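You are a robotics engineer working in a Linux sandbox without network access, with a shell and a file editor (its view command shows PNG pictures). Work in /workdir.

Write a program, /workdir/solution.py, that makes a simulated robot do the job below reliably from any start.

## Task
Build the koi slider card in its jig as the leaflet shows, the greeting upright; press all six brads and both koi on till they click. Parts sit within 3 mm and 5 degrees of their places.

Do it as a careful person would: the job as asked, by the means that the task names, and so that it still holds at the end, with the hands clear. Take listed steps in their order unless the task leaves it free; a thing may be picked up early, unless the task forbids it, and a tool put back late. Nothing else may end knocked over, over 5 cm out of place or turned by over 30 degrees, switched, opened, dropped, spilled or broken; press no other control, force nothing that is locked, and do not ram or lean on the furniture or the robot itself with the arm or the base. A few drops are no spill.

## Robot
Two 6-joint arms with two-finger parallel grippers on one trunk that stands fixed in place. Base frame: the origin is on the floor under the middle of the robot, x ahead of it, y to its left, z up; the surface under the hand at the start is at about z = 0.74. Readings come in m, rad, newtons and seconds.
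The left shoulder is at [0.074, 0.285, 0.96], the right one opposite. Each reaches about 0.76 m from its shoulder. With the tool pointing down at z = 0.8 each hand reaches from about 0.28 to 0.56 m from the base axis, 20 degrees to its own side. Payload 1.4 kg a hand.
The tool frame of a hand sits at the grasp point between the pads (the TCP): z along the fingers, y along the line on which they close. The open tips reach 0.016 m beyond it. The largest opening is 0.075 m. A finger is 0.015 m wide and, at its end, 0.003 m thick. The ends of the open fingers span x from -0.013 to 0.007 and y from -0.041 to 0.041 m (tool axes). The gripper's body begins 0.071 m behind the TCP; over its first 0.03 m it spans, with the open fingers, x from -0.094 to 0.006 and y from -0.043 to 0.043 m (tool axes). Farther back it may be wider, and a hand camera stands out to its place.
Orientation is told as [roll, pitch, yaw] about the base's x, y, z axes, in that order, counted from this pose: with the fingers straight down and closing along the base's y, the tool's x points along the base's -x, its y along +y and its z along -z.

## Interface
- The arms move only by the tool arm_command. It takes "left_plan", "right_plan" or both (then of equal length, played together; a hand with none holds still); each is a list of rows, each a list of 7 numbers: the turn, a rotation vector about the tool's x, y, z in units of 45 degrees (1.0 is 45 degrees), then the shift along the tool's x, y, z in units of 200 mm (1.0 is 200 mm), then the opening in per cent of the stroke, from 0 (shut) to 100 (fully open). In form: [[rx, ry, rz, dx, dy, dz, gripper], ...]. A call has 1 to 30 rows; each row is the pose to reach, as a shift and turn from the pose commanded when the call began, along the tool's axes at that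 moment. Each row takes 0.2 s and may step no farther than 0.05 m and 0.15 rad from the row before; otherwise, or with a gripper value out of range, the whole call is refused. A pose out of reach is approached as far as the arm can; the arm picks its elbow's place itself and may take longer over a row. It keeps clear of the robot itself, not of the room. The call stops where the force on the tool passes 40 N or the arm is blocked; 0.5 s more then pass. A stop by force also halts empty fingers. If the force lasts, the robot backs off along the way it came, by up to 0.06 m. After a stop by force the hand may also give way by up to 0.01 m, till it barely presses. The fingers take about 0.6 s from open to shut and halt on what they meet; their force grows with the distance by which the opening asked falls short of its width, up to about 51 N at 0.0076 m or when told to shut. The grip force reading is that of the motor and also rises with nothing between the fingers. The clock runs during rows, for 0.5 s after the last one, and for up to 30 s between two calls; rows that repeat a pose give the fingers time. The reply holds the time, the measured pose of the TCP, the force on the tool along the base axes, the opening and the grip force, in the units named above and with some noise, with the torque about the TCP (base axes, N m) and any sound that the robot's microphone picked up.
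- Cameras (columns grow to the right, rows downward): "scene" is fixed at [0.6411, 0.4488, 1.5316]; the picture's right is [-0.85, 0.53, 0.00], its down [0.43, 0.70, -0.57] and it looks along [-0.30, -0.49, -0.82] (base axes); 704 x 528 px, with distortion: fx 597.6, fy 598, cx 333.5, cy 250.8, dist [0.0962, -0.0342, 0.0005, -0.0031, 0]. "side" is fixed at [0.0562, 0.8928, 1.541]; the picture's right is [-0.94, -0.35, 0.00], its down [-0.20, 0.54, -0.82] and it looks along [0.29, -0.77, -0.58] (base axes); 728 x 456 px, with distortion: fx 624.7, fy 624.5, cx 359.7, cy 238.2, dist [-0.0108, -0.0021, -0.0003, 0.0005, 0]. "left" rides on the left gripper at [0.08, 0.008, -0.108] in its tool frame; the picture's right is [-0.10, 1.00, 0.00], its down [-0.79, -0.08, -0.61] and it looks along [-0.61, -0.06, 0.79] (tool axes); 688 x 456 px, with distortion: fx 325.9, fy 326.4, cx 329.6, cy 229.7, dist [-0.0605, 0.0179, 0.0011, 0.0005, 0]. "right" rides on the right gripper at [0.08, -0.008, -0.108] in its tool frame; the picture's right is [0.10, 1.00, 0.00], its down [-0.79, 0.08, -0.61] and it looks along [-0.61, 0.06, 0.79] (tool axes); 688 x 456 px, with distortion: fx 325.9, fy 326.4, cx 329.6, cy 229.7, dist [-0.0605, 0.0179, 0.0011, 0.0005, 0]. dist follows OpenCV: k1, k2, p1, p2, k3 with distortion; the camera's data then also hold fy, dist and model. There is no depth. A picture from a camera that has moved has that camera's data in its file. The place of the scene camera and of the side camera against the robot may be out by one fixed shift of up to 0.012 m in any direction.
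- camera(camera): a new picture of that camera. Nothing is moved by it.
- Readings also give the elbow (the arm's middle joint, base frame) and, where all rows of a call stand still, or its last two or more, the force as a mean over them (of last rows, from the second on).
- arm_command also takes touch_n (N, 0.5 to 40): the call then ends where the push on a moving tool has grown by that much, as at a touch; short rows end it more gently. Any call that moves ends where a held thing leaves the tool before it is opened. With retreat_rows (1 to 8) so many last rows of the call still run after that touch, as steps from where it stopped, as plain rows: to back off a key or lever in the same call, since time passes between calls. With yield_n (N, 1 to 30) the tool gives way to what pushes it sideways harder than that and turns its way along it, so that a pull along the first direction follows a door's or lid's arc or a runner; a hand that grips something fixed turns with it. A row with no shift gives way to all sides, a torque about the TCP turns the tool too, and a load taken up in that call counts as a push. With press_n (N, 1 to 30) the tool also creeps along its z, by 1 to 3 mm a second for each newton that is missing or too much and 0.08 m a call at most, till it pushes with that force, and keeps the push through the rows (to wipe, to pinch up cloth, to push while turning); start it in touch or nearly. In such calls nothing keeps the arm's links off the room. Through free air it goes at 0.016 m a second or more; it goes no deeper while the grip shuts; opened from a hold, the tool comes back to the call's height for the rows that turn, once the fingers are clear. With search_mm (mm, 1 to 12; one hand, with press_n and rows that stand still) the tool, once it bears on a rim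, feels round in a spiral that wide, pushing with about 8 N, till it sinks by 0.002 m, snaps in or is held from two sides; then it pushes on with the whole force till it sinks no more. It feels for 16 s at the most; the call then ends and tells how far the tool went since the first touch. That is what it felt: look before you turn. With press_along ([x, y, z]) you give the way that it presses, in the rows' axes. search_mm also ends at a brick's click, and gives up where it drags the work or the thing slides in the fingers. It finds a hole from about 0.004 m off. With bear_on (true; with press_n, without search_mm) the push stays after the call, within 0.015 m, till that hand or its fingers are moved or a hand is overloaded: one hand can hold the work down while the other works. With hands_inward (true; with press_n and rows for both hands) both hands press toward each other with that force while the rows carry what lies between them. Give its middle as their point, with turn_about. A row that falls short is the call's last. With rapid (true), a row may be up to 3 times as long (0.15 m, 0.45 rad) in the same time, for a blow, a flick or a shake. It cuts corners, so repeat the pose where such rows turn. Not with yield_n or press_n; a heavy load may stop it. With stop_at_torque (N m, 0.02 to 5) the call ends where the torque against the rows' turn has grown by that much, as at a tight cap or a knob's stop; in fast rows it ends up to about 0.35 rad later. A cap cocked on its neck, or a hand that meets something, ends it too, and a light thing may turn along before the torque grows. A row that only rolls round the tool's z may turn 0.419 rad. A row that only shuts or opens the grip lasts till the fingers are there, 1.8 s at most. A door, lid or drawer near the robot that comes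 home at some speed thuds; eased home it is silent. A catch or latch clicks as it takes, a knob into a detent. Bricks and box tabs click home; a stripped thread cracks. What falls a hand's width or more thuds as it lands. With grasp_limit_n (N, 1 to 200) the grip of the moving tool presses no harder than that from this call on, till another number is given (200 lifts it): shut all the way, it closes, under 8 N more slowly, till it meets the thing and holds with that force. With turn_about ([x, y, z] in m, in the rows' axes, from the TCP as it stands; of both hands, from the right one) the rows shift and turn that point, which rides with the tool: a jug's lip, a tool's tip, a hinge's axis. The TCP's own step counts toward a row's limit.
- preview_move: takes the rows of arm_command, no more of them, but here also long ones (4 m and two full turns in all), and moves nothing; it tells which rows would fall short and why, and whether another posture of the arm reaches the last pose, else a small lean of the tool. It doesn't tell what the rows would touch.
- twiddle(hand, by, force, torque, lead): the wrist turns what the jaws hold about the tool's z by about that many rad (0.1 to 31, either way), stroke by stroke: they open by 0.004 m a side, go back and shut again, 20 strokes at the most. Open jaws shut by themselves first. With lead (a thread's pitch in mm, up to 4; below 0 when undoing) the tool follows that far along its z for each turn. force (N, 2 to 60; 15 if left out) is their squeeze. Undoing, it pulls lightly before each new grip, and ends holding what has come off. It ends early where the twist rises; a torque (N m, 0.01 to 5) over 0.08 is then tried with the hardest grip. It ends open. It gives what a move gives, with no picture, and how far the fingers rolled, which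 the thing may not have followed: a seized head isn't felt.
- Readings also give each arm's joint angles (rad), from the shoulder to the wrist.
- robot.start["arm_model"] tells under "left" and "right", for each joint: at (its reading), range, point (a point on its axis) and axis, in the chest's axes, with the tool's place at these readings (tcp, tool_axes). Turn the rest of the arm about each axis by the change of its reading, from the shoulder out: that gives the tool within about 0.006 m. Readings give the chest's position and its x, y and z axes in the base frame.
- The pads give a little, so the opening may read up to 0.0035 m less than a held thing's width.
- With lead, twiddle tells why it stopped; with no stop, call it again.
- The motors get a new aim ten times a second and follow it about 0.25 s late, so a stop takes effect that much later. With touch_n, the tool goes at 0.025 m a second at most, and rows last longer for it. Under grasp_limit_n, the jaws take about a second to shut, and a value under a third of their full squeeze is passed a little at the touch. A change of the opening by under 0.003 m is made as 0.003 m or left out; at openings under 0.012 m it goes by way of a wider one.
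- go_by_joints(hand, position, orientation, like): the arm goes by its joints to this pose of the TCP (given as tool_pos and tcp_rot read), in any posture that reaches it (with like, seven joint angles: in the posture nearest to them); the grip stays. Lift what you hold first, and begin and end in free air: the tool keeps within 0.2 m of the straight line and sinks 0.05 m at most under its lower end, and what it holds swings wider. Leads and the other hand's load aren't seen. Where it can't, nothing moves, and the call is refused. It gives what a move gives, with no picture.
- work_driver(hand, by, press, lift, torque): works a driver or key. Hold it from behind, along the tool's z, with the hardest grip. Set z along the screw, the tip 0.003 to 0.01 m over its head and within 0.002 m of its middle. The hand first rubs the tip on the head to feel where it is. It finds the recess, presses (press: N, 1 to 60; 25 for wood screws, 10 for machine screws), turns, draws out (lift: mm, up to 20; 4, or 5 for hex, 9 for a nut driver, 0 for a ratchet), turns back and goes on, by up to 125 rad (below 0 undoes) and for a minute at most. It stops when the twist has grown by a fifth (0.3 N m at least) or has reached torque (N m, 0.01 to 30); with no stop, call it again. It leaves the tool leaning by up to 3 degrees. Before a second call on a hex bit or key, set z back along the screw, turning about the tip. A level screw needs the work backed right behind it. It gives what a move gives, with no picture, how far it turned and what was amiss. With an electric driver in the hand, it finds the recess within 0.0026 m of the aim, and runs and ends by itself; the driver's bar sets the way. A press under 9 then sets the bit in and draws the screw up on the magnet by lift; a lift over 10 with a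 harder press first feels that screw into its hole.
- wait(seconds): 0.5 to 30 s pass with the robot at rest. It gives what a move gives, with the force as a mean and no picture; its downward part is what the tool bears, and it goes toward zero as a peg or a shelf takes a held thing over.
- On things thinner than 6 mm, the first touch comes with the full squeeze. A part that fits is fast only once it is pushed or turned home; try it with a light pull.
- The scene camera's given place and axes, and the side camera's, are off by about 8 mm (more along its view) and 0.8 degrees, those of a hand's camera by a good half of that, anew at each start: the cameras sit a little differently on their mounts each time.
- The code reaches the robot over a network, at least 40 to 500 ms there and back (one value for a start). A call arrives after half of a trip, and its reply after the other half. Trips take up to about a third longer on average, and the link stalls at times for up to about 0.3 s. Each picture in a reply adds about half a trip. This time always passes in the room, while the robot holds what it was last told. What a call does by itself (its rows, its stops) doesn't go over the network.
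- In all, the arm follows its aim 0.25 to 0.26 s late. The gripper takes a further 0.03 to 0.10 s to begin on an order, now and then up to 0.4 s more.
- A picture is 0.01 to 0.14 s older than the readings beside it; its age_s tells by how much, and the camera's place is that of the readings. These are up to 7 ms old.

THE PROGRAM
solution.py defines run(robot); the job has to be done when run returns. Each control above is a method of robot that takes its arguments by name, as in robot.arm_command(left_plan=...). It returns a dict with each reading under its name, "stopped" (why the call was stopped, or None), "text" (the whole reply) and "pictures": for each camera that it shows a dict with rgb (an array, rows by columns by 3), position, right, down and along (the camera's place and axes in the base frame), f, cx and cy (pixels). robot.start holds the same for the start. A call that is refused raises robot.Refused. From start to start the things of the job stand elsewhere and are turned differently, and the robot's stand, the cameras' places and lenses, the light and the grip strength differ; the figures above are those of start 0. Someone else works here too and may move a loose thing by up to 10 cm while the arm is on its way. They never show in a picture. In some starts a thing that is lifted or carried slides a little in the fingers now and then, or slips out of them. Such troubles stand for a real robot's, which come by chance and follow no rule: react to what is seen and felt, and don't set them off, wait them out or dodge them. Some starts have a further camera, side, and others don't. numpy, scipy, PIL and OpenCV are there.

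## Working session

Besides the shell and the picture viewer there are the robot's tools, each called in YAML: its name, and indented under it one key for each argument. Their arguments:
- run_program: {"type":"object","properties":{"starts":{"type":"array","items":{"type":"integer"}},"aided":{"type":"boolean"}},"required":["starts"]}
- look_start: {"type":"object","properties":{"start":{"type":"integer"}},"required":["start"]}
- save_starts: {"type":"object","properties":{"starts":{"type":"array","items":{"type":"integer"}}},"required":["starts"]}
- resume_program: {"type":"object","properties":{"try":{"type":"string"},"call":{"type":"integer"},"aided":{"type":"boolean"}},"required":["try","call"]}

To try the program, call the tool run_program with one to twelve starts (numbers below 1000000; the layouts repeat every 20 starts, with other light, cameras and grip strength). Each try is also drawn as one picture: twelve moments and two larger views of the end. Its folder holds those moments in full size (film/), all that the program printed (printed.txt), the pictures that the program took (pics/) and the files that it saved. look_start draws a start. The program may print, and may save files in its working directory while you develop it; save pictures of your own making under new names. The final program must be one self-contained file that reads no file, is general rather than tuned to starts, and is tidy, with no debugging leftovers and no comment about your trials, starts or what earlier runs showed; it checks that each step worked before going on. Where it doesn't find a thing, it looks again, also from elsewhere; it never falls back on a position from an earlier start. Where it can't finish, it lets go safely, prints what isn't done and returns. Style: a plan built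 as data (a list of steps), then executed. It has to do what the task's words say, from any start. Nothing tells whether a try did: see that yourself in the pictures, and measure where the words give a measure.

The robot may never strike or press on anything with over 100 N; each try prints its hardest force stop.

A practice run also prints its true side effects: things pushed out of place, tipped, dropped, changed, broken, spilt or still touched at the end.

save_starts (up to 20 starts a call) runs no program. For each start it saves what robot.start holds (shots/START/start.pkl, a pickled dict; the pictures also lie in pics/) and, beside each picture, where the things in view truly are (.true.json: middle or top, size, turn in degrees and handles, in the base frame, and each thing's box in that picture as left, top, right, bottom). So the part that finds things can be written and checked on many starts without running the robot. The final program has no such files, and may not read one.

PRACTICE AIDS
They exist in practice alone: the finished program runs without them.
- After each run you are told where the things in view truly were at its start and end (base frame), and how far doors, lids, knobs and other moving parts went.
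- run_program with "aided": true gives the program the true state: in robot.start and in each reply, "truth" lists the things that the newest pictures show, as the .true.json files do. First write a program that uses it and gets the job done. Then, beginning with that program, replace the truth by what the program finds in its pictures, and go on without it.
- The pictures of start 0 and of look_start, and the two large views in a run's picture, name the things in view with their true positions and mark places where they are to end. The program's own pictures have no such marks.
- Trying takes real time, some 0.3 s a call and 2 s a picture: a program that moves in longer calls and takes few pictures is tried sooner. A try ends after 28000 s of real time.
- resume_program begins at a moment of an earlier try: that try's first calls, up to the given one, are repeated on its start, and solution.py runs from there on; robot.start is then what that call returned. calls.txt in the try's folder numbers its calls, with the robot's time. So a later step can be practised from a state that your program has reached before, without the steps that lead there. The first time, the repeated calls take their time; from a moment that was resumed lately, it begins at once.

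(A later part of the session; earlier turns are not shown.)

```bash
cd /workdir/src; cat e_scene.py
```

```text
# ---------------------------------------------------------------- finding things

@dataclass(frozen=True)
class Kind:
    count: int
    width: float                 # across which it is gripped
    turns: float                 # the turn after which it looks the same; 0 if round
    heights: tuple               # at which it may lie
    tips: tuple                  # how far over its underside the fingertips may end, best first
    offsets: tuple = (0,)        # where along its length it may be gripped
    drop: float = 0.0            # how far over its seat it may be let go
    flats: int = 2               # how many faces round it the pads can lie on

    @property
    def long(self):
        return len(self.offsets) > 1


LOW, RACKED = (0, -BOARD_THICK), (RAIL_TOP, 0, -BOARD_THICK)
ALONG, BESIDE_NOTCH = (0, -22, 22, -32, 32, -45, 45, -60, 60), (-29, 29, -45, 45, -60, 60)
KINDS = {
    'strip': Kind(3, 16, np.pi, RACKED, (-1, 0.8), ALONG, 9),
    'mint band': Kind(1, 42, 2 * np.pi, RACKED, (-1, 0.6), BESIDE_NOTCH, 6.5),
    'teal band': Kind(1, 42, np.pi, RACKED, (-1, 0.6), BESIDE_NOTCH, 6.5),
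    'blue band': Kind(1, 42, 2 * np.pi, RACKED, (-1, 0.6), BESIDE_NOTCH, 6.5),
    'banner': Kind(1, 20, np.pi, RACKED, (-1, 0.6), ALONG, 3.5),
    'lily pad': Kind(2, 33, 0, RACKED, (-1, 0.6), drop=3.5, flats=14),
    'koi': Kind(2, 23.6, 2 * np.pi, (8,) + LOW, (5,), (-4,)),
    'slider': Kind(2, 10, 0, LOW, (7,)),
    'brad': Kind(6, 14, 0, LOW, (2.2, 3.7, 5)),
}
WORK_AREA = ((BOARD_X[0] - 120, LEAFLET_FOOT), (BOARD_Y[0] - 120, BOARD_Y[1] + 120))
BRAD_MIDDLE = (0, 0, 4.5)
# A brad stands, lies on its head, lies on its side or leans on an edge; each with how unlikely that is.
BRAD_RESTS = [(np.eye(3), 0), (turn((np.pi, 0, 0)), 3)] + [
    (turn((0, 0, yaw)) @ turn((slant, 0, 0)), odds)
    for slant, odds in ((np.pi / 2, 4), (0.7, 8)) for yaw in np.radians(np.arange(0, 360, 10))]
LEVEL = spread(20, 20, 0.3, 0.002, 0.002, 0.3)
# Tool poses from which the left hand looks the board over: x, y, z, yaw, lean. The right mirrors them.
SURVEY = [(-60, 60, 190, 0, 0), (-130, 230, 170, 0, 0.2), (-40, 320, 130, 0, -0.25),
          (-40, 260, 150, 1.57, 0), (-40, 110, 130, 1.57, 0.3), (0, 20, 70, 1.57, -0.3),
          (-40, 90, 130, -1.57, -0.3), (0, -20, 70, -1.57, 0.3), (-150, 60, 70, -0.8, 0), (20, 60, 70, 0, -0.4)]


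def lay_brad(outlines, heights, relief):
    """The misfit and the pose of the resting brad that suits these outlines best."""
    turns, odds = map(np.array, zip(*BRAD_RESTS))
    corners, found = turns @ SHAPES['brad'][0][0].T, []
    slope = np.vstack([weights @ normals for normals, _, weights in outlines])
    misses = np.vstack([weights @ (offsets - (normals @ corners).max(2)).T for normals, offsets, weights in outlines])
    for height in heights:
        z = height - corners[:, 2].min(1)
        rest = misses - slope[:, 2:] * z
        xy = np.linalg.lstsq(slope[:, :2], rest, rcond=None)[0]
        under = relief.at((xy.T + (turns @ BRAD_MIDDLE)[:, :2])[:, None] + ring(4)) - height
        borne = (np.abs(under).min(1) < 1.5) & (under.max(1) < 2.5)
        misfit = ((slope[:, :2] @ xy - rest) ** 2).sum(0) / len(outlines) + odds + 20 * ~borne
        k = misfit.argmin()
        found.append((misfit[k], frame((*xy[:, k], z[k]), Rotation.from_matrix(turns[k]).as_rotvec())))
    return min(found, key=lambda option: option[0])


class Scene:
    """What lies where on the board, as the hands' cameras have shown it."""

    def __init__(self, robot):
        self.robot = robot
        self.arms = []
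        self.arms += [Arm(robot, side, self.arms) for side in ('left', 'right')]
        self.jig = Thing('jig', jig(), np.eye(4))
        self.loose, self.built = [], []
        self.held, self.in_hand, self.working, self.lost = None, None, None, None

    @property
    def things(self):
        return [self.jig] + self.built + self.loose

    def park(self, arm):
        self.rise(arm, 110)
        arm.travel(arm.parking(arm.sign))

    def rise(self, arm, height):
        """Lifts the tool straight up to this height, or as near to it as the arm reaches.

        After a stop the robot's aim is known only once the hand hangs free again.
        """
        tool = arm.tool
        goals = np.array([raised(tool, lift) for lift in np.arange(height - tool[2, 3], 2, -10)])
        if len(goals):
            reached = arm.solve(goals, arm.angles, arm.true)[1]
            if reached.any():
                arm.move(goals[reached][0])
        if arm.adrift:
            arm.play([arm.command] * 3)
            arm.command, arm.adrift = arm.reading, False
            self.rise(arm, height)

    def use(self, arm):
        if self.working not in (arm, None):
            self.park(self.working)
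        self.working = arm

    def find_board(self):
        """Finds the card roughly; if the first pictures miss it, again with the arms drawn in."""
        pictures = self.robot.start['pictures']
        for _ in range(3):
            hits = []
            for picture in pictures.values():
                view = View(picture)
                view.pose = self.arms[0].stand @ view.pose
                hits.append(view.find_card(((50, 950), (-650, 650)), np.radians(np.arange(-40, 41, 4))))
            score, pose = max(hits, key=lambda hit: hit[0])
            located = score > 0.6
            for arm in self.arms:
                if located:
                    arm.stand = inv(pose) @ arm.stand
                self.park(arm)
            if located:
                return
            pictures = {name: self.robot.camera(camera=name)['pictures'][name] for name in pictures}
        raise Trouble('the base card is not in sight')

    def look(self, arm, landmarks=()):
        """Takes a picture with the hand's camera and finds that camera's pose from what is fixed and the landmarks."""
        view = arm.picture()
        if arm.width > STROKE - 1 and len(arm.eyes) < 9:
            arm.sight_fingers(view)
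        view.hide(arm.hand())
        view.hide(arm.ledge())
        expected, doubt = view.pose, arm.camera_doubt()
        if not arm.records:
            score, pose = view.find_card(((-220, 220), (-220, 220)), np.radians(np.arange(-12, 13, 2)))
            if score < 0.45:
                return None
            view.pose = inv(pose) @ view.pose
        self.follow_hand(arm)
        view.balance(self.things)
        unsure, first, fixed = 8 * np.sqrt(np.trace(doubt[:3, :3])), view.pose, [self.jig, *self.built, *landmarks]
        fit = view.fit(self.things, fixed, view, doubt, [reach for reach in (25, 15, 9, 5) if reach < unsure] + [4, 3], expected)
        if fit.support < 0.65:
            view.pose = first
            wider = view.fit(self.things, fixed, view, 6 * doubt, (20, 12, 7, 4, 3), expected)
            fit = wider if wider.support > fit.support + 0.08 else fit
        view.pose = fit.pose
        if fit.seen > 30 and fit.support > 0.5:
            arm.learn(fit)
        elif unsure > 20 or fit.seen > 100 and fit.support < 0.35:
            return None
        else:
            view.pose = expected
        self.follow_hand(arm)
        return view

    def follow_hand(self, arm):
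        if self.held:
            self.held.pose = arm.tool @ self.in_hand

    def others(self, part):
        return [thing for thing in self.things if thing is not part]

    def fit_part(self, view, part, doubt, reaches):
        if not KINDS[part.kind].turns:
            doubt = doubt * np.outer(*[(1, 1, 1, 0.1, 0.1, 0.001)] * 2)
        return view.fit(self.others(part) + [part], [part], part, doubt, reaches)

    def measure(self, view, part, relief):
        """Fits a level part to the picture at each height where something bears it; keeps the best."""
        start, best = part.pose, Fit(part.pose, np.zeros((6, 6)), 0, 0.0)
        footprint = np.linspace(0, 0.8, 25)[:, None, None] * put(inv(start), part.corners())
        ray = put(start, (0, 0, 3)) - view.pose[:3, 3]
        heights = {*KINDS[part.kind].heights, round(float(relief.at(put(start, footprint)).max()))}
        for height in sorted(heights, key=lambda height: abs(height - start[2, 3])):
            part.pose = moved(start, ray * (height - start[2, 3]) / ray[2])
            fit = self.fit_part(view, part, LEVEL, (12, 6, 3, 3))
            under = relief.at(put(part.pose, footprint))
            borne = np.abs(under - height).min() < 2.5 and under.max() < height + 2.5
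            if not borne:
                fit.support *= 0.7
            if fit.support * fit.seen / (fit.seen + 5) >= best.support * best.seen / (best.seen + 5) * 1.05:
                best = fit
            if borne and fit.support > 0.9:
                break
        part.pose = best.pose
        if part.kind == 'banner' and self.sure(best) and view.reading_way(part.pose) < -0.05:
            part.pose = part.pose @ frame(vector=(0, 0, np.pi))
        return best

    @staticmethod
    def sure(fit):
        return (fit.seen >= 25 and fit.support > 0.65
                and np.linalg.eigvalsh(inv(inv(fit.information + inv(LEVEL))[:2, :2]))[0] > 2)

    def missing(self):
        kinds = [thing.kind for thing in self.things]
        return [name for name, kind in KINDS.items() if kinds.count(name) < kind.count]

    def update(self, view):
        """Measures the loose parts anew, forgets those that are gone and adds those not known yet."""
        self.update_brads(view)
        for part in [part for part in self.loose if part.kind != 'brad' and part is not self.held]:
            seen, before = len(view.edges(self.things, [part])[0]), part.pose
            if seen >= max(25, 0.5 * part.seen):
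                fit = self.measure(view, part, Relief(self.others(part)))
                if self.sure(fit):
                    part.seen = fit.seen
                else:
                    part.pose = before
                    if fit.support < 0.4 and seen >= 35:
                        self.loose.remove(part)
        for name in self.missing():
            if name != 'brad':
                self.discover(view, name)

    def update_brads(self, view):
        """Gives each outline of a brad to the known brad that it suits, or to a new one."""
        brads = [part for part in self.loose if part.kind == 'brad' and part is not self.held]
        rest = [thing for thing in self.things if thing not in brads]
        relief, sighted, pinned = Relief(rest), [], [part for part in self.built if part.kind == 'brad']
        for place, outline in view.brads(rest):
            near = [brad for brad in brads if norm(brad.pose[:2, 3] - place[:2]) < 30 and brad not in sighted]
            heights = {*LOW, *relief.at(place + np.c_[ring(8), np.zeros(24)]).clip(None, 13)}
            options = [(*lay_brad(brad.outlines[-7:] + [outline], heights, relief), brad) for brad in near]
            misfit, pose, brad = min(options, key=lambda option: option[0], default=(np.inf, None, None))
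            if misfit > 45:
                (misfit, pose), brad = lay_brad([outline], heights, relief), Thing('brad', SHAPES['brad'], None)
            inside = all(low < at < high for at, (low, high) in zip(pose[:2, 3], WORK_AREA))
            if misfit < 45 and inside and all(norm(gap(other.pose, pose)[:2]) > 9 for other in sighted + pinned):
                brad.pose = pose
                brad.outlines.append(outline)
                sighted.append(brad)
        for brad in sighted:
            if brad not in brads:
                self.loose = [part for part in self.loose if part in sighted or part not in brads
                              or norm(gap(part.pose, brad.pose)[:2]) > 11] + [brad]

    def discover(self, view, name):
        kind = KINDS[name]
        grain, step = (2.5, 5) if kind.long else (1.5, 15)
        yaws = np.arange(-kind.turns / 2, kind.turns / 2 + 0.01, np.radians(step))
        for pose in view.spot(SHAPES[name], self.things, kind.heights[0], WORK_AREA, yaws, grain):
            part = Thing(name, SHAPES[name], pose)
            fit = self.measure(view, part, Relief(self.things))
            before_robot = put(inv(self.arms[0].base), part.corners())[:, 0].min() > LEDGE_FRONT
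            if self.sure(fit) and before_robot and name in self.missing() and not any(
                    other.kind == name and norm(view.project(other.pose[:3, 3]) - view.project(part.pose[:3, 3])) < 14
                    for other in self.things):
                part.seen = fit.seen
                self.loose.append(part)

    def viewpoint(self, arm, x, y, z, yaw, lean):
        """The survey's pose, drawn in towards the shoulder as far as the arm needs."""
        pose = tool_pose((x, y * arm.sign, z), yaw * arm.sign, lean)
        inward = (put(arm.stand, arm.points[0] + (230, 0, 0)) - pose[:3, 3]) * (1, 1, 0)
        goals = [moved(pose, inward * share) for share in np.linspace(0, 1, 11)]
        angles, reached = arm.postures(goals)
        reached &= angles[:, 2] > Arm.EASY_BEND
        return goals[reached.argmax()] if reached.any() else None

    def views_of(self, point):
        """Yields pictures of a point from up to three sides."""
        yaws = np.radians(np.arange(-180, 180, 30))
        relief, choices = Relief(self.things + [self.arms[0].ledge()], 5), []
        for arm, lean in itertools.product(self.arms, (0, -0.5, 0.5)):
            tools = aloft([tool_pose(point, yaw, lean) for yaw in yaws], OPEN_HAND, 60)
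            tools[:, :2, 3] -= tools[:, :2, 2] * ((tools[:, 2, 3] - point[2]) / -tools[:, 2, 2])[:, None]
            costs = posture_costs(arm, tools, relief.room(tools, np.vstack([OPEN_HAND, SIGHT])) > 3)
            choices += [(cost + 2 * (arm is not self.working), yaw, arm, tool)
                        for cost, yaw, tool in zip(costs, yaws, tools) if cost < np.inf]
        for _ in range(3):
            if choices:
                _, yaw, arm, tool = min(choices, key=lambda choice: choice[0])
                choices = [choice for choice in choices if choice[2] is arm and choice[3] is not tool]
                choices = [(cost + 2 * max(np.cos(other - yaw), 0), other, arm, tool) for cost, other, _, tool in choices]
                self.use(arm)
                self.rise(arm, 60)
                arm.opening = STROKE
                arm.travel(tool)
                view = self.look(arm)
                if view:
                    yield view

    def look_around(self, point):
        for view in self.views_of(point):
            self.update(view)

    def survey(self, sought=None):
        """Looks the whole board over, or only till no part of the sought kind is missing."""
        for arm in sorted(self.arms, key=lambda arm: arm is not self.working):
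            self.use(arm)
            self.rise(arm, 70)
            arm.opening = STROKE
            for station in SURVEY:
                goal = self.viewpoint(arm, *station)
                if goal is not None:
                    arm.travel(goal)
                    view = self.look(arm)
                    if view and len(arm.records) > 1:
                        self.update(view)
                        if sought and sought not in self.missing():
                            return
```

```bash
cd /workdir/src; cat f_plan.py
```

```text
# ---------------------------------------------------------------- choosing a move

CARRY_HEIGHT = 42
GAP_TO_PICK, GAP_TO_LEAVE, GREATEST_DROP = 8, 5, 4
SPINS = np.array([frame(vector=(0, 0, spin)) for spin in np.radians(np.arange(0, 360, 15))])
# Tilts in degrees at which a brad is let go to right it, and the cost of the work that is then left.
RIGHTING = {0: 0, 15: 0.1, 28: 0.4, 90: 4, 100: 4.3, 108: 4.8}
# Points of the pads (x and z) and heights along a brad at which the two may meet, and what they cost.
PINCHES = {(1, 13): 0, (1, 14): 0.2, (4.5, 14): 0.3, (-3, 14): 0.3, (-6, 11): 0.4}
PINCH_HEIGHTS = {4.5: 0, 7: 0.2, 2: 0.3, 9: 0.9}


@dataclass
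class Move:
    arm: Arm
    part: Thing
    hold: np.ndarray             # the tool's pose in the part's frame
    seat: np.ndarray             # the part's pose at the end
    cost: float
    final: bool = False          # else the part is only set down, to be gripped anew
    origin: np.ndarray = None    # the part's pose when it was gripped


def tilt_cost(lean, roll):
    return 0.4 * abs(lean) + 1.5 * np.maximum(lean, 0) ** 2 + 2.6 * abs(roll)


def tilts(lean_step, roll_step, most_roll):
    """Pairs of the tool's lean and roll, the most upright first."""
    pairs = itertools.product(np.arange(-40, 51, lean_step), np.arange(-most_roll, most_roll + 1, roll_step))
    return sorted(np.radians(list(pairs)), key=lambda pair: tilt_cost(*pair))


def level_holds(name):
    """Yields the holds for a level part and their costs, tilt by tilt of the tool."""
    kind = KINDS[name]
    sides = np.pi / 2 + np.linspace(0, 2 * np.pi, kind.flats, endpoint=False)
    for lean, roll in tilts(10, 6, 18):
        found = []
        for side, offset, (rank, tip) in itertools.product(sides, kind.offsets, enumerate(kind.tips)):
            pose = tool_pose((0, 0, 0), side, lean, roll)
            ends = put(pose, [[(x, s * kind.width / 2, 16) for x in (-3.7, 5.4)] for s in (-1, 1)])
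            corner = ends[:, ends[0, :, 2].argmin()]
            middle = (ends.mean((0, 1)) + corner.mean(0) * abs(lean)) / (1 + abs(lean))
            pose = moved(pose, (-middle[0], offset - middle[1], tip - corner[:, 2].max()))
            end = put(inv(pose), (0, 87 * np.sign(pose[1, 0]), 3))
            end_unseen = kind.long and 80 - end[0] < 0.1 * (108 + end[2])
            found.append((pose, abs(offset) / 100 + rank + end_unseen))
        yield tilt_cost(lean, roll), *map(np.array, zip(*found))


def turning_holds():
    """Holds on a brad's middle, across its axis, from all round the closing line."""
    holds = np.array([tool_pose(BRAD_MIDDLE, np.pi / 2, lean) @ frame((-1, 0, -12.5))
                      for lean in np.radians(np.arange(0, 360, 5))])
    return [(0, holds, np.zeros(len(holds)))]


def pinching_holds():
    """Yields holds with one point of the pads on the origin, tilt by tilt of the tool."""
    for lean, roll in tilts(5, 5, 20):
        holds = [tool_pose((0, 0, 0), 0, lean, roll) @ frame((-x, 0, -z)) for x, z in PINCHES]
        yield tilt_cost(lean, roll), np.array(holds), np.array(list(PINCHES.values()))


def alike(name, poses):
    """These poses and, of a slider or a brad, all turns of them about its axis."""
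    poses = np.reshape(poses, (-1, 1, 4, 4))
    return (poses @ SPINS if name in ('slider', 'brad') else poses).reshape(-1, 4, 4)


def aloft(tools, points, height=CARRY_HEIGHT):
    """The tool poses lifted till these points, in the tool's frame, are all that high."""
    tools = np.array(tools)
    tools[..., 2, 3] = height - (tools[..., 2, :3] @ points.T).min(-1)
    return tools


def posture_costs(arm, tools, usable):
    """What it costs the arm to take each of these tool poses and the pose above it."""
    costs = np.full(len(tools), np.inf)
    usable = usable & arm.may_reach(tools)
    if usable.any():
        tools = np.vstack([tools[usable], arm.off_ledge(aloft(tools[usable], OPEN_HAND))])
        angles, reached = arm.postures(tools)
        cramped = np.clip((10 - arm.leeway(tools)) / 25, 0, None)
        slack = np.minimum(angles - arm.limits[:, 0], arm.limits[:, 1] - angles).min(1)
        stretch = 2 * np.clip((Arm.EASY_BEND - angles[:, 2]) / 0.25, 0, None) ** 2
        cost = np.clip(0.25 - slack, 0, 1) + stretch + cramped + 0.05 * np.abs(angles[:, 5])
        for failed in arm.failures:
            cost += 0.6 * (norm(gap(tools, failed) * (1, 1, 1, 50, 50, 50), axis=1) < 15)
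        cost[~reached] = np.inf
        costs[usable] = cost.reshape(2, -1).max(0)
    return costs


def hand_cost(tools):
    return tilt_cost(np.arctan2(-tools[:, 2, 0], -tools[:, 2, 2]), np.arcsin(tools[:, 2, 1].clip(-1, 1))) / 2


def release_costs(arm, tools, relief, width, greatest_drop):
    """What it costs to let go at these tool poses, or as far above them as the fingers need."""
    points = np.vstack([hand_points(width + more) for more in (0, GAP_TO_LEAVE)])
    drop, possible = np.full(len(tools), np.inf), arm.may_reach(tools)
    drop[possible] = np.clip(0.5 - relief.room(tools[possible], points), 0, None)
    tools, usable = tools.copy(), drop <= greatest_drop
    tools[usable, 2, 3] += drop[usable]
    return posture_costs(arm, tools, usable) + drop / 10 + hand_cost(tools)


def grip_costs(arm, part, tools, reliefs):
    """What it costs to grip at these tool poses; it costs more where it is tight, askew or out of sight."""
    points = np.vstack([hand_points(KINDS[part.kind].width + more) for more in (0, GAP_TO_PICK)])
    skew = abs(np.sin(2 * np.arccos((tools[:, :3, 1] @ part.pose[:3, 2]).clip(-1, 1)))) / 2
    usable, (close, wide) = arm.may_reach(tools) & (skew < 0.35), reliefs
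    usable[usable] = close.room(tools[usable], points) > 0.4
    costs = posture_costs(arm, tools, usable)
    usable = costs < np.inf
    costs[usable] += 1.0 * (wide.room(tools[usable], points) < 0.4) + 1.5 * (wide.room(tools[usable], SIGHT) < 0)
    return 0.6 * costs + hand_cost(tools) + 2 * skew * (tilt(part.pose) > 0.2)


def choose_move(scene, starts, seats, holds, greatest_drop, seat_costs=0.0, least=np.inf):
    """The cheapest way for one arm to take a part from one of its poses in starts to one of the seats."""
    width, best = KINDS[next(iter(starts)).kind].width, None
    around = {part: (Relief(scene.others(part), 1), Relief(scene.others(part) + [scene.arms[0].ledge()], 4))
              for part in starts}
    at_seat = Relief([thing for thing in scene.things if thing not in starts or len(starts) > 1], 1)
    for floor, ways, way_costs in holds:
        if floor > least:
            break
        for arm in scene.arms:
            if not arm.may_reach((seats[:, None] @ ways).reshape(-1, 4, 4)).any():
                continue
            grips = [(part, grip) for part, poses in starts.items() for grip in poses[:, None] @ ways]
            picking = np.hstack([grip_costs(arm, part, (poses[:, None] @ ways).reshape(-1, 4, 4), around[part])
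                                 for part, poses in starts.items()]).reshape(len(grips), -1)
            picking += way_costs + 0.1 * (arm is not scene.working)
            worthy = np.flatnonzero(picking.min(0) < least)
            if not len(worthy):
                continue
            releases = seats[:, None] @ ways[worthy]
            placing = release_costs(arm, releases.reshape(-1, 4, 4), at_seat, width, greatest_drop)
            placing = (placing.reshape(len(seats), -1).T + seat_costs).T
            costs = picking[:, worthy] + placing.min(0)
            i, j = np.unravel_index(costs.argmin(), costs.shape)
            if costs[i, j] < least:
                (part, grip), least = grips[i], costs[i, j]
                hold = inv(part.pose) @ grip[worthy[j]]
                best = Move(arm, part, hold, releases[placing[:, j].argmin(), j] @ inv(hold), least)
    return best


def carry(scene, parts, seats, greatest_drop, least=np.inf):
    name = parts[0].kind
    return choose_move(scene, {part: alike(name, part.pose) for part in parts}, alike(name, seats),
                       level_holds(name), greatest_drop, least=least)


def free_places(scene, part):
    """Level poses at which the part can be set down: in the racks, or where the arms reach the board best."""
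    kind, others = KINDS[part.kind], scene.others(part)
    corners = np.vstack([corners for corners, _ in part.solids])
    footprint = (np.linspace(0, 1, 25)[:, None, None] * corners).reshape(-1, 3)
    relief = Relief(others, 12 if kind.long else 22)
    places = [frame((x, y, 0)) for x in range(-175, 71, 35) for y in range(-315, 316, 35)]
    places = [place for place in places if relief.at(put(place, footprint)).max() <= 0]
    chosen = []
    for side in (-1, 1):
        handy = put(scene.arms[0].base, (390, 130 * side, TABLE_HEIGHT))
        places.sort(key=lambda place: norm(place[:3, 3] - handy))
        chosen, places = chosen + places[:2], places[2:]
    relief = Relief(others, 12)
    for (near, far), y in RACKS if kind.long else ():
        racked = [frame((x, y - 20 * np.sign(y), RAIL_TOP)) for x in np.arange(near + kind.width / 2, far - 30, 10)]
        chosen += [place for place in racked if relief.at(put(place, footprint)).max() <= RAIL_TOP + 0.5][:4:3]
    return chosen


def righting_move(scene, brad):
    """Stands a tipped brad up, or lays it ready for that; if no grip allows either, moves it as it lies."""
    places = free_places(scene, brad)
    ends = [(frame(place[:3, 3], (0, 0, np.radians(yaw))) @ frame(vector=(np.radians(slant * sign), 0, 0)), cost)
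            for place in places[::2] for sign in (-1, 1) for slant, cost in RIGHTING.items()
            for yaw in (range(0, 360, 30) if slant < 45 else (90, 270))]
    seats, costs = map(np.array, zip(*ends))
    seats[:, 2, 3] = -(seats[:, 2, :3] @ brad.solids[0][0].T).min(1)
    move = choose_move(scene, {brad: alike('brad', brad.pose)}, seats, turning_holds(), GREATEST_DROP, costs)
    return move or shift(scene, [brad], places)


def shift(scene, parts, places):
    """Takes one of the parts, as it lies, to one of the places. A brad is pinched wherever the pads get at it."""
    if parts[0].kind != 'brad':
        return carry(scene, parts, places, GREATEST_DROP)
    best = None
    for brad, (height, cost) in itertools.product(parts, PINCH_HEIGHTS.items()):
        point = put(brad.pose, (0, 0, height))
        seats = [raised(place, point[2] - brad.corners()[:, 2].min()) for place in places]
        best = choose_move(scene, {brad: alike('brad', frame(point))}, alike('brad', seats), pinching_holds(),
                           GREATEST_DROP, cost, best.cost if best else np.inf) or best
    return best


def next_move(scene, parts, seat):
    """The move to the seat or, where that is awkward or can't be made, the one that prepares it."""
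    name = parts[0].kind
    level = [part for part in parts if name != 'brad' or tilt(part.pose) < 0.2]
    direct = level and carry(scene, level, [seat], KINDS[name].drop)
    if direct:
        direct.final = True
        if direct.cost < 1.5:
            return direct
    stops = [Thing(name, SHAPES[name], place) for place in free_places(scene, parts[0])] if level else []
    while stops:
        onward = carry(scene, stops, [seat], KINDS[name].drop, direct.cost - 0.9 if direct else np.inf)
        if not onward:
            break
        first = shift(scene, level, [onward.part.pose])
        if first:
            return first
        stops.remove(onward.part)
    return direct or next(filter(None, (righting_move(scene, part) for part in parts if part not in level)), None)
```

```bash
cd /workdir/src; cat g_job.py
```

```text
# ---------------------------------------------------------------- the job

@dataclass(frozen=True)
class Step:
    action: str                  # 'lay', 'press' till it clicks, or 'straighten' what is already on
    kind: str
    where: str
    seat: tuple

    def __str__(self):
        return f'{self.action} {self.kind} {self.where}'


def pin(row, end, height):
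    return ROWS[row], PIN_Y[end], height


PLAN = (
    [Step('lay', 'strip', f'on the {row} pins', (x, 0, CARD_TOP)) for row, x in ROWS.items()]
    + [Step('lay', 'slider', f'in the {lane} lane', (x, 0, CARD_TOP)) for lane, x in LANES.items()]
    + [Step('lay', f'{colour} band', f'on the {row} strip', (ROWS[row], 0, 7))
       for colour, row in (('mint', 'far'), ('teal', 'middle'), ('blue', 'near'))]
    + [Step('lay', 'lily pad', f'on the far {end} pin', pin('far', end, 10)) for end in PIN_Y]
    + [Step('lay', 'banner', 'on the near pins', (ROWS['near'], 0, 10))]
    + [Step('press', 'brad', f'on the {row} {end} pin', pin(row, end, 10 if row == 'middle' else 13))
       for row in ROWS for end in PIN_Y]
    + [Step(action, 'koi', f'on the {lane} slider', (x, 0, 10.5))
       for action in ('press', 'straighten') for lane, x in LANES.items()]
)
ATTEMPTS = 10
GRIP_FORCE, PRESS_FORCES = 30, (10, 14, 17, 20, 23, 26, 29)
# Shifts, along the fingers' width and their closing line, with which a part is tried on its pins.
FEELERS = ((0, 0), (0, 0), (1.4, 0), (-1.4, 0), (0, 1.4), (0, -1.4), (2.8, 0), (-2.8, 0), (4.2, 0), (-4.2, 0))
# How a part may differ from what is known of it: at rest, in a lane, once gripped, in the fingers, and after
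# sliding in them. The last three count along the fingers' width, their closing line and the vertical.
RESTING = spread(1.2, 1.2, 0.6, 0.002, 0.002, 0.05)
IN_LANE = spread(1.2, 4, 0.2, 0.002, 0.002, 0.05)
GRIPPED = spread(0.8, 2, 1, 0.004, 0.004, 0.03)
STEADY = spread(0.5, 0.5, 0.7, 0.004, 0.004, 0.01)
SLID = spread(1.2, 0.5, 2.5, 0.004, 0.04, 0.015)
GRIP_RISE = 1.0              # the squeeze lifts a part by about so much
PLACE_TOLERANCE, TURN_TOLERANCE = 2.2, np.radians(3)


class Job(Scene):

    def clear_height(self, tool):
        points = OPEN_HAND
        if self.held:
            corners = put(self.in_hand @ inv(self.held.pose), self.held.corners())
            points = np.vstack([hand_points(KINDS[self.held.kind].width), corners])
        return aloft(tool, points)

    def lift(self, arm):
        self.rise(arm, self.clear_height(arm.tool)[2, 3])

    def watch(self, arm):
        view = self.look(arm, [part for part in self.loose if part is not self.held and (part.seen or part.outlines)])
        if view is None:
            raise Trouble('the board is not in sight')
        return view

    # Picking

    def confirm(self, arm, part, reaches):
        """Measures the part that is to be gripped anew; it must still be where it was.

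        A hidden part, or a brad whose outline is unclear, is left to the grip to confirm.
        """
        view, before = self.watch(arm), part.pose
        fit = self.fit_part(view, part, RESTING, reaches)
        if fit.seen < 10 or fit.support < 0.5 and part.kind == 'brad' and view.shows_brad(before):
            part.pose = before
        elif fit.support < 0.5 or norm(gap(before, part.pose) * (1, 1, 1, 0, 0, 60)) > 4:
            part.pose = before
            self.forget(part)
            self.update(view)
            raise Trouble(f'the {part.kind} is not where it was')

    def pick(self, move):
        arm, part, kind = move.arm, move.part, KINDS[move.part.kind]
        self.use(arm)
        self.lift(arm)
        arm.opening = STROKE
        arm.travel(self.clear_height(part.pose @ move.hold))
        self.confirm(arm, part, (12, 6, 3, 3))
        arm.opening = kind.width + GAP_TO_PICK + 12
        arm.lower(raised(part.pose @ move.hold, 16), 8)
        self.confirm(arm, part, (6, 3, 3))
        arm.opening = kind.width + GAP_TO_PICK
        if arm.lower(part.pose @ move.hold, 4) > (5 if part.kind == 'brad' else 2):
            raise Trouble(f'something is in the way beside the {part.kind}')
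        arm.grip(0, grasp_limit_n=GRIP_FORCE)
        if not -5.5 < arm.width - kind.width < 2:
            raise Trouble(f'the grip on the {part.kind} failed')
        self.take(move)

    def take(self, move):
        arm, part = move.arm, move.part
        view, move.origin, part.pose = self.watch(arm), part.pose, raised(part.pose, GRIP_RISE)
        self.fit_part(view, part, arm.across(GRIPPED), (6, 3, 3))
        self.held, self.in_hand = part, inv(arm.tool) @ part.pose

    def holds(self, arm):
        return arm.width > 0.6 * KINDS[self.held.kind].width

    def check_held(self, arm):
        """Finds how the part lies in the fingers: it may have slid along them or swung between them."""
        part = self.held
        if not self.holds(arm):
            raise Trouble(f'the {part.kind} slipped out')
        view, pads = self.watch(arm), arm.tool @ frame((0, 0, 13))
        start = part.pose
        fit = self.fit_part(view, part, arm.across(STEADY), (5, 3, 3))
        needed = max(0.6, fit.support + 0.3)
        swings = np.radians((0, 5, -5, 10, -10, 15, -15, 20, -20) if KINDS[part.kind].turns else (0,))
        for swing in swings if fit.support < 0.48 else ():
            part.pose = pads @ frame(vector=(0, swing, 0)) @ inv(pads) @ start
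            slid = self.fit_part(view, part, arm.across(SLID), (14, 7, 3, 3))
            if slid.support > needed and slid.seen > 0.6 * fit.seen:
                fit, needed = slid, slid.support + 0.1
        part.pose = fit.pose
        self.in_hand = inv(arm.tool) @ part.pose

    # Placing

    def carry_to(self, arm, seat):
        if arm.tool[2, 3] + 12 < self.clear_height(arm.tool)[2, 3]:
            arm.move(raised(arm.tool, 12), pace=4)
        self.lift(arm)
        arm.travel(self.clear_height(seat @ inv(self.in_hand)))

    def hover(self, arm, seat, height):
        """Brings the held part this high over the seat; gives the tool's pose at the seat and the drop that the fingers need."""
        self.check_held(arm)
        arm.lower(raised(seat, height) @ inv(self.in_hand), 5)
        self.check_held(arm)
        goal, leaving = seat @ inv(self.in_hand), hand_points(KINDS[self.held.kind].width + GAP_TO_LEAVE)
        return goal, max(0.5, 0.5 - Relief(self.others(self.held), 1).room(goal[None], leaving)[0])

    def let_go(self, arm):
        """Opens the fingers as wide as there is room for, and lifts them off."""
        around, least = Relief(self.others(self.held), 2), arm.width + 1 + GAP_TO_LEAVE
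        wider = itertools.takewhile(lambda opening: around.room(arm.tool[None], hand_points(opening))[0] > 0,
                                    least + np.arange(4, 0.6 * arm.width + 1, 4))
        arm.grip(min(max([least, *wider]), STROKE))
        self.held = None
        self.lift(arm)
        arm.grip(STROKE)

    def set_down(self, arm, place):
        part = self.held
        self.carry_to(arm, place)
        goal, drop = self.hover(arm, place, 14)
        arm.lower(raised(goal, drop), 3)
        self.let_go(arm)
        part.pose, part.outlines = place, []

    def insert(self, arm, seat, click):
        """Brings the held part over its seat and down onto its pins or post."""
        entry = {'slider': 7, 'koi': 16}.get(self.held.kind, PIN_TOP) - seat[2, 3]
        self.carry_to(arm, seat)
        for along, across in FEELERS:
            goal, drop = self.hover(arm, moved(seat, arm.heading @ (along, across, 0)), entry + 10)
            drop *= not click
            if arm.lower(raised(goal, drop), 2.2, guided=entry - drop) < max(entry / 2 - drop, 1):
                return
            arm.move(raised(goal, entry + 18), pace=4)
        raise Trouble(f'the {self.held.kind} does not go on')

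    def press_home(self, arm):
        """Presses harder and harder till the click is heard; an arm that is blocked has pressed all it can."""
        arm.grip(0, grasp_limit_n=200)
        with suppress(Trouble):
            for force in PRESS_FORCES:
                if not arm.clicked:
                    arm.press(put(arm.tool, self.in_hand[:3, 3]), force)
        arm.relax()
        if not arm.clicked:
            raise Trouble(f'the {self.held.kind} does not click')

    def centre(self, arm, seat):
        """Slides and turns the gripped koi, which is fast on its slider, to its place in the lane."""
        koi = self.held
        for _ in range(5):
            view, miss = self.watch(arm), gap(seat, koi.pose)
            koi.pose = moved(seat, miss * (1, 1, 0, 0, 0, 1))
            self.fit_part(view, koi, IN_LANE, (8, 4, 3, 3))
            self.in_hand, miss = inv(arm.tool) @ koi.pose, gap(koi.pose, seat) * (1, 1, 0, 0, 0, 1)
            if norm(miss[:2]) < 0.5 * PLACE_TOLERANCE and abs(miss[5]) < 0.5 * TURN_TOLERANCE:
                break
            goal = moved(koi.pose, miss) @ inv(self.in_hand)
            arm.glide(moved(arm.command, gap(arm.reading, arm.aim(goal))), 1, still=2)
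        arm.relax()

    def sits(self, arm, part, seat):
        """Whether a picture shows the released part at its seat. Pins leave a part either there or far off."""
        pinned, part.pose = part.kind != 'slider', seat
        fit = self.fit_part(self.watch(arm), part, RESTING, (4, 3) if pinned else (10, 5, 3, 3))
        if pinned or fit.seen < 10:
            part.pose = seat
        if fit.seen >= 10 and fit.support < 0.45:
            self.forget(part)
            return False
        return norm(gap(seat, part.pose)[:2]) < PLACE_TOLERANCE

    def place(self, move, step):
        arm, part, seat, pressed = move.arm, move.part, move.seat, step.action == 'press'
        arm.clicked = False
        self.insert(arm, seat, pressed)
        if pressed:
            self.press_home(arm)
        if part.kind == 'koi':
            self.centre(arm, frame(step.seat))
        self.let_go(arm)
        if part.kind == 'brad':
            part.pose = seat
        if not pressed and not self.sits(arm, part, seat):
            raise Trouble(f'the {part.kind} does not sit right')
        self.count_built(part)

    def count_built(self, part):
        self.loose.remove(part)
        self.built.append(part)

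    # Steps

    def fell_into_place(self, step):
        """Whether a part that was lost from sight or from the hand has been found lying at the step's seat."""
        seat = frame(step.seat)
        for part in self.loose if step.action == 'lay' else ():
            if part.kind == step.kind and norm(gap(seat, part.pose) * (1, 1, 1, 0, 0, 50)) < PLACE_TOLERANCE:
                part.pose = seat
                self.count_built(part)
                return True
        return False

    def in_lane(self, kind, step):
        return min((part for part in self.built if part.kind == kind),
                   key=lambda part: abs(part.pose[0, 3] - step.seat[0]))

    def locate(self, part, step):
        """Finds, from up to three sides, where along the step's lane a slider or its koi is; tells whether it did."""
        start, found = part.pose, []
        lane = frame((*step.seat[:2], step.seat[2] if part.kind == 'koi' else CARD_TOP))
        spins = np.radians((0, -12, 12, -24, 24) if part.kind == 'koi' else (0,))
        for view in self.views_of(put(start, (0, 0, 10))):
            fits = []
            for y, spin in itertools.product(np.arange(-20, 21, 5), spins):
                part.pose = moved(lane, (0, y, 0, 0, 0, spin))
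                fits.append(self.fit_part(view, part, IN_LANE, (5, 3, 3)))
            fit, part.pose = max(fits, key=lambda fit: fit.support * fit.seen / (fit.seen + 5)), start
            if fit.seen >= 10 and fit.support > 0.55:
                found.append(gap(lane, fit.pose) * (1, 1, 0, 0, 0, 1))
        if found:
            part.pose = moved(lane, np.median(found, 0))
        return bool(found)

    def seat_for(self, step):
        """Where the step's part belongs; for a koi that is over its slider, wherever that is in its lane."""
        if step.kind != 'koi':
            return frame(step.seat)
        slider = self.in_lane('slider', step)
        self.locate(slider, step)
        return frame((*slider.pose[:2, 3], step.seat[2]))

    def choose(self, step):
        """The next move for this step; it looks for the part again if none is known that can be moved."""
        def best():
            parts = [part for part in self.loose if part.kind == step.kind]
            return parts and next_move(self, parts, seat)
        seat = self.seat_for(step)
        move = best()
        if not move:
            self.survey(step.kind)
            move = best()
        if move and step.kind == 'brad' and len(move.part.outlines) < 3:
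            self.look_around(put(move.part.pose, BRAD_MIDDLE))
            move = best()
        return move

    def forget(self, part):
        self.loose = [thing for thing in self.loose if thing is not part]
        self.lost = part.pose

    def recover(self, move):
        """Frees the hand after a failure, and looks where a part may have got to."""
        arm = move.arm
        arm.failures.append((move.seat if self.held else move.part.pose) @ move.hold)
        if self.held and self.holds(arm):
            self.set_down(arm, move.origin)
        else:
            if self.held:
                self.follow_hand(arm)
                self.forget(self.held)
            self.let_go(arm)
        if self.lost is not None:
            place, self.lost = self.lost[:3, 3] * (1, 1, 0), None
            self.look_around(place)

    def mount(self, step):
        """Works at a step till its part sits; tells whether it does."""
        failed, searches = None, 0
        for _ in range(ATTEMPTS):
            try:
                if failed:
                    self.recover(failed)
                    failed = None
                if self.fell_into_place(step):
                    return True
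                failed = move = self.choose(step)
                if not move:
                    searches += 1
                    if searches == 2:
                        break
                    continue
                self.pick(move)
                if move.final:
                    self.place(move, step)
                    return True
                self.set_down(move.arm, move.seat)
                failed = None
            except Trouble as trouble:
                print(f'{step}: {trouble}')
        return False

    def straighten(self, step):
        """Grips a mounted koi again for as long as the pictures show it off its place; tells whether it sits."""
        koi, seat, aim = self.in_lane('koi', step), frame(step.seat), None
        for _ in range(ATTEMPTS // 2):
            try:
                if not self.locate(koi, step):
                    raise Trouble('the koi is not in sight')
                miss = gap(seat, koi.pose)
                if norm(miss[:2]) < PLACE_TOLERANCE and abs(miss[5]) < TURN_TOLERANCE:
                    return True
                move = carry(self, [koi], [seat], 0)
                if not move:
                    break
                self.pick(move)
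                aim = seat if aim is None else moved(aim, (0, -0.7 * miss[1], 0))
                self.centre(move.arm, aim)
            except Trouble as trouble:
                print(f'{step}: {trouble}')
            self.let_go(self.working)
        return False

    def do(self, step):
        return self.straighten(step) if step.action == 'straighten' else self.mount(step)

    def withdraw(self):
        """Lets go of what is still held, as low as can be, and clears the hands."""
        arm = self.working
        if self.held:
            room = Relief(self.others(self.held), 2).room(np.eye(4)[None], self.held.corners())[0]
            arm.lower(raised(arm.tool, 1 - room), 3)
            self.let_go(arm)
        if arm:
            self.park(arm)


def run(robot):
    job, left = Job(robot), list(PLAN)
    try:
        job.find_board()
        job.survey()
        while left and job.do(left[0]):
            left.pop(0)
        job.withdraw()
    except Trouble as trouble:
        print(trouble)
    for step in left:
        print(f'not done: {step}')
```

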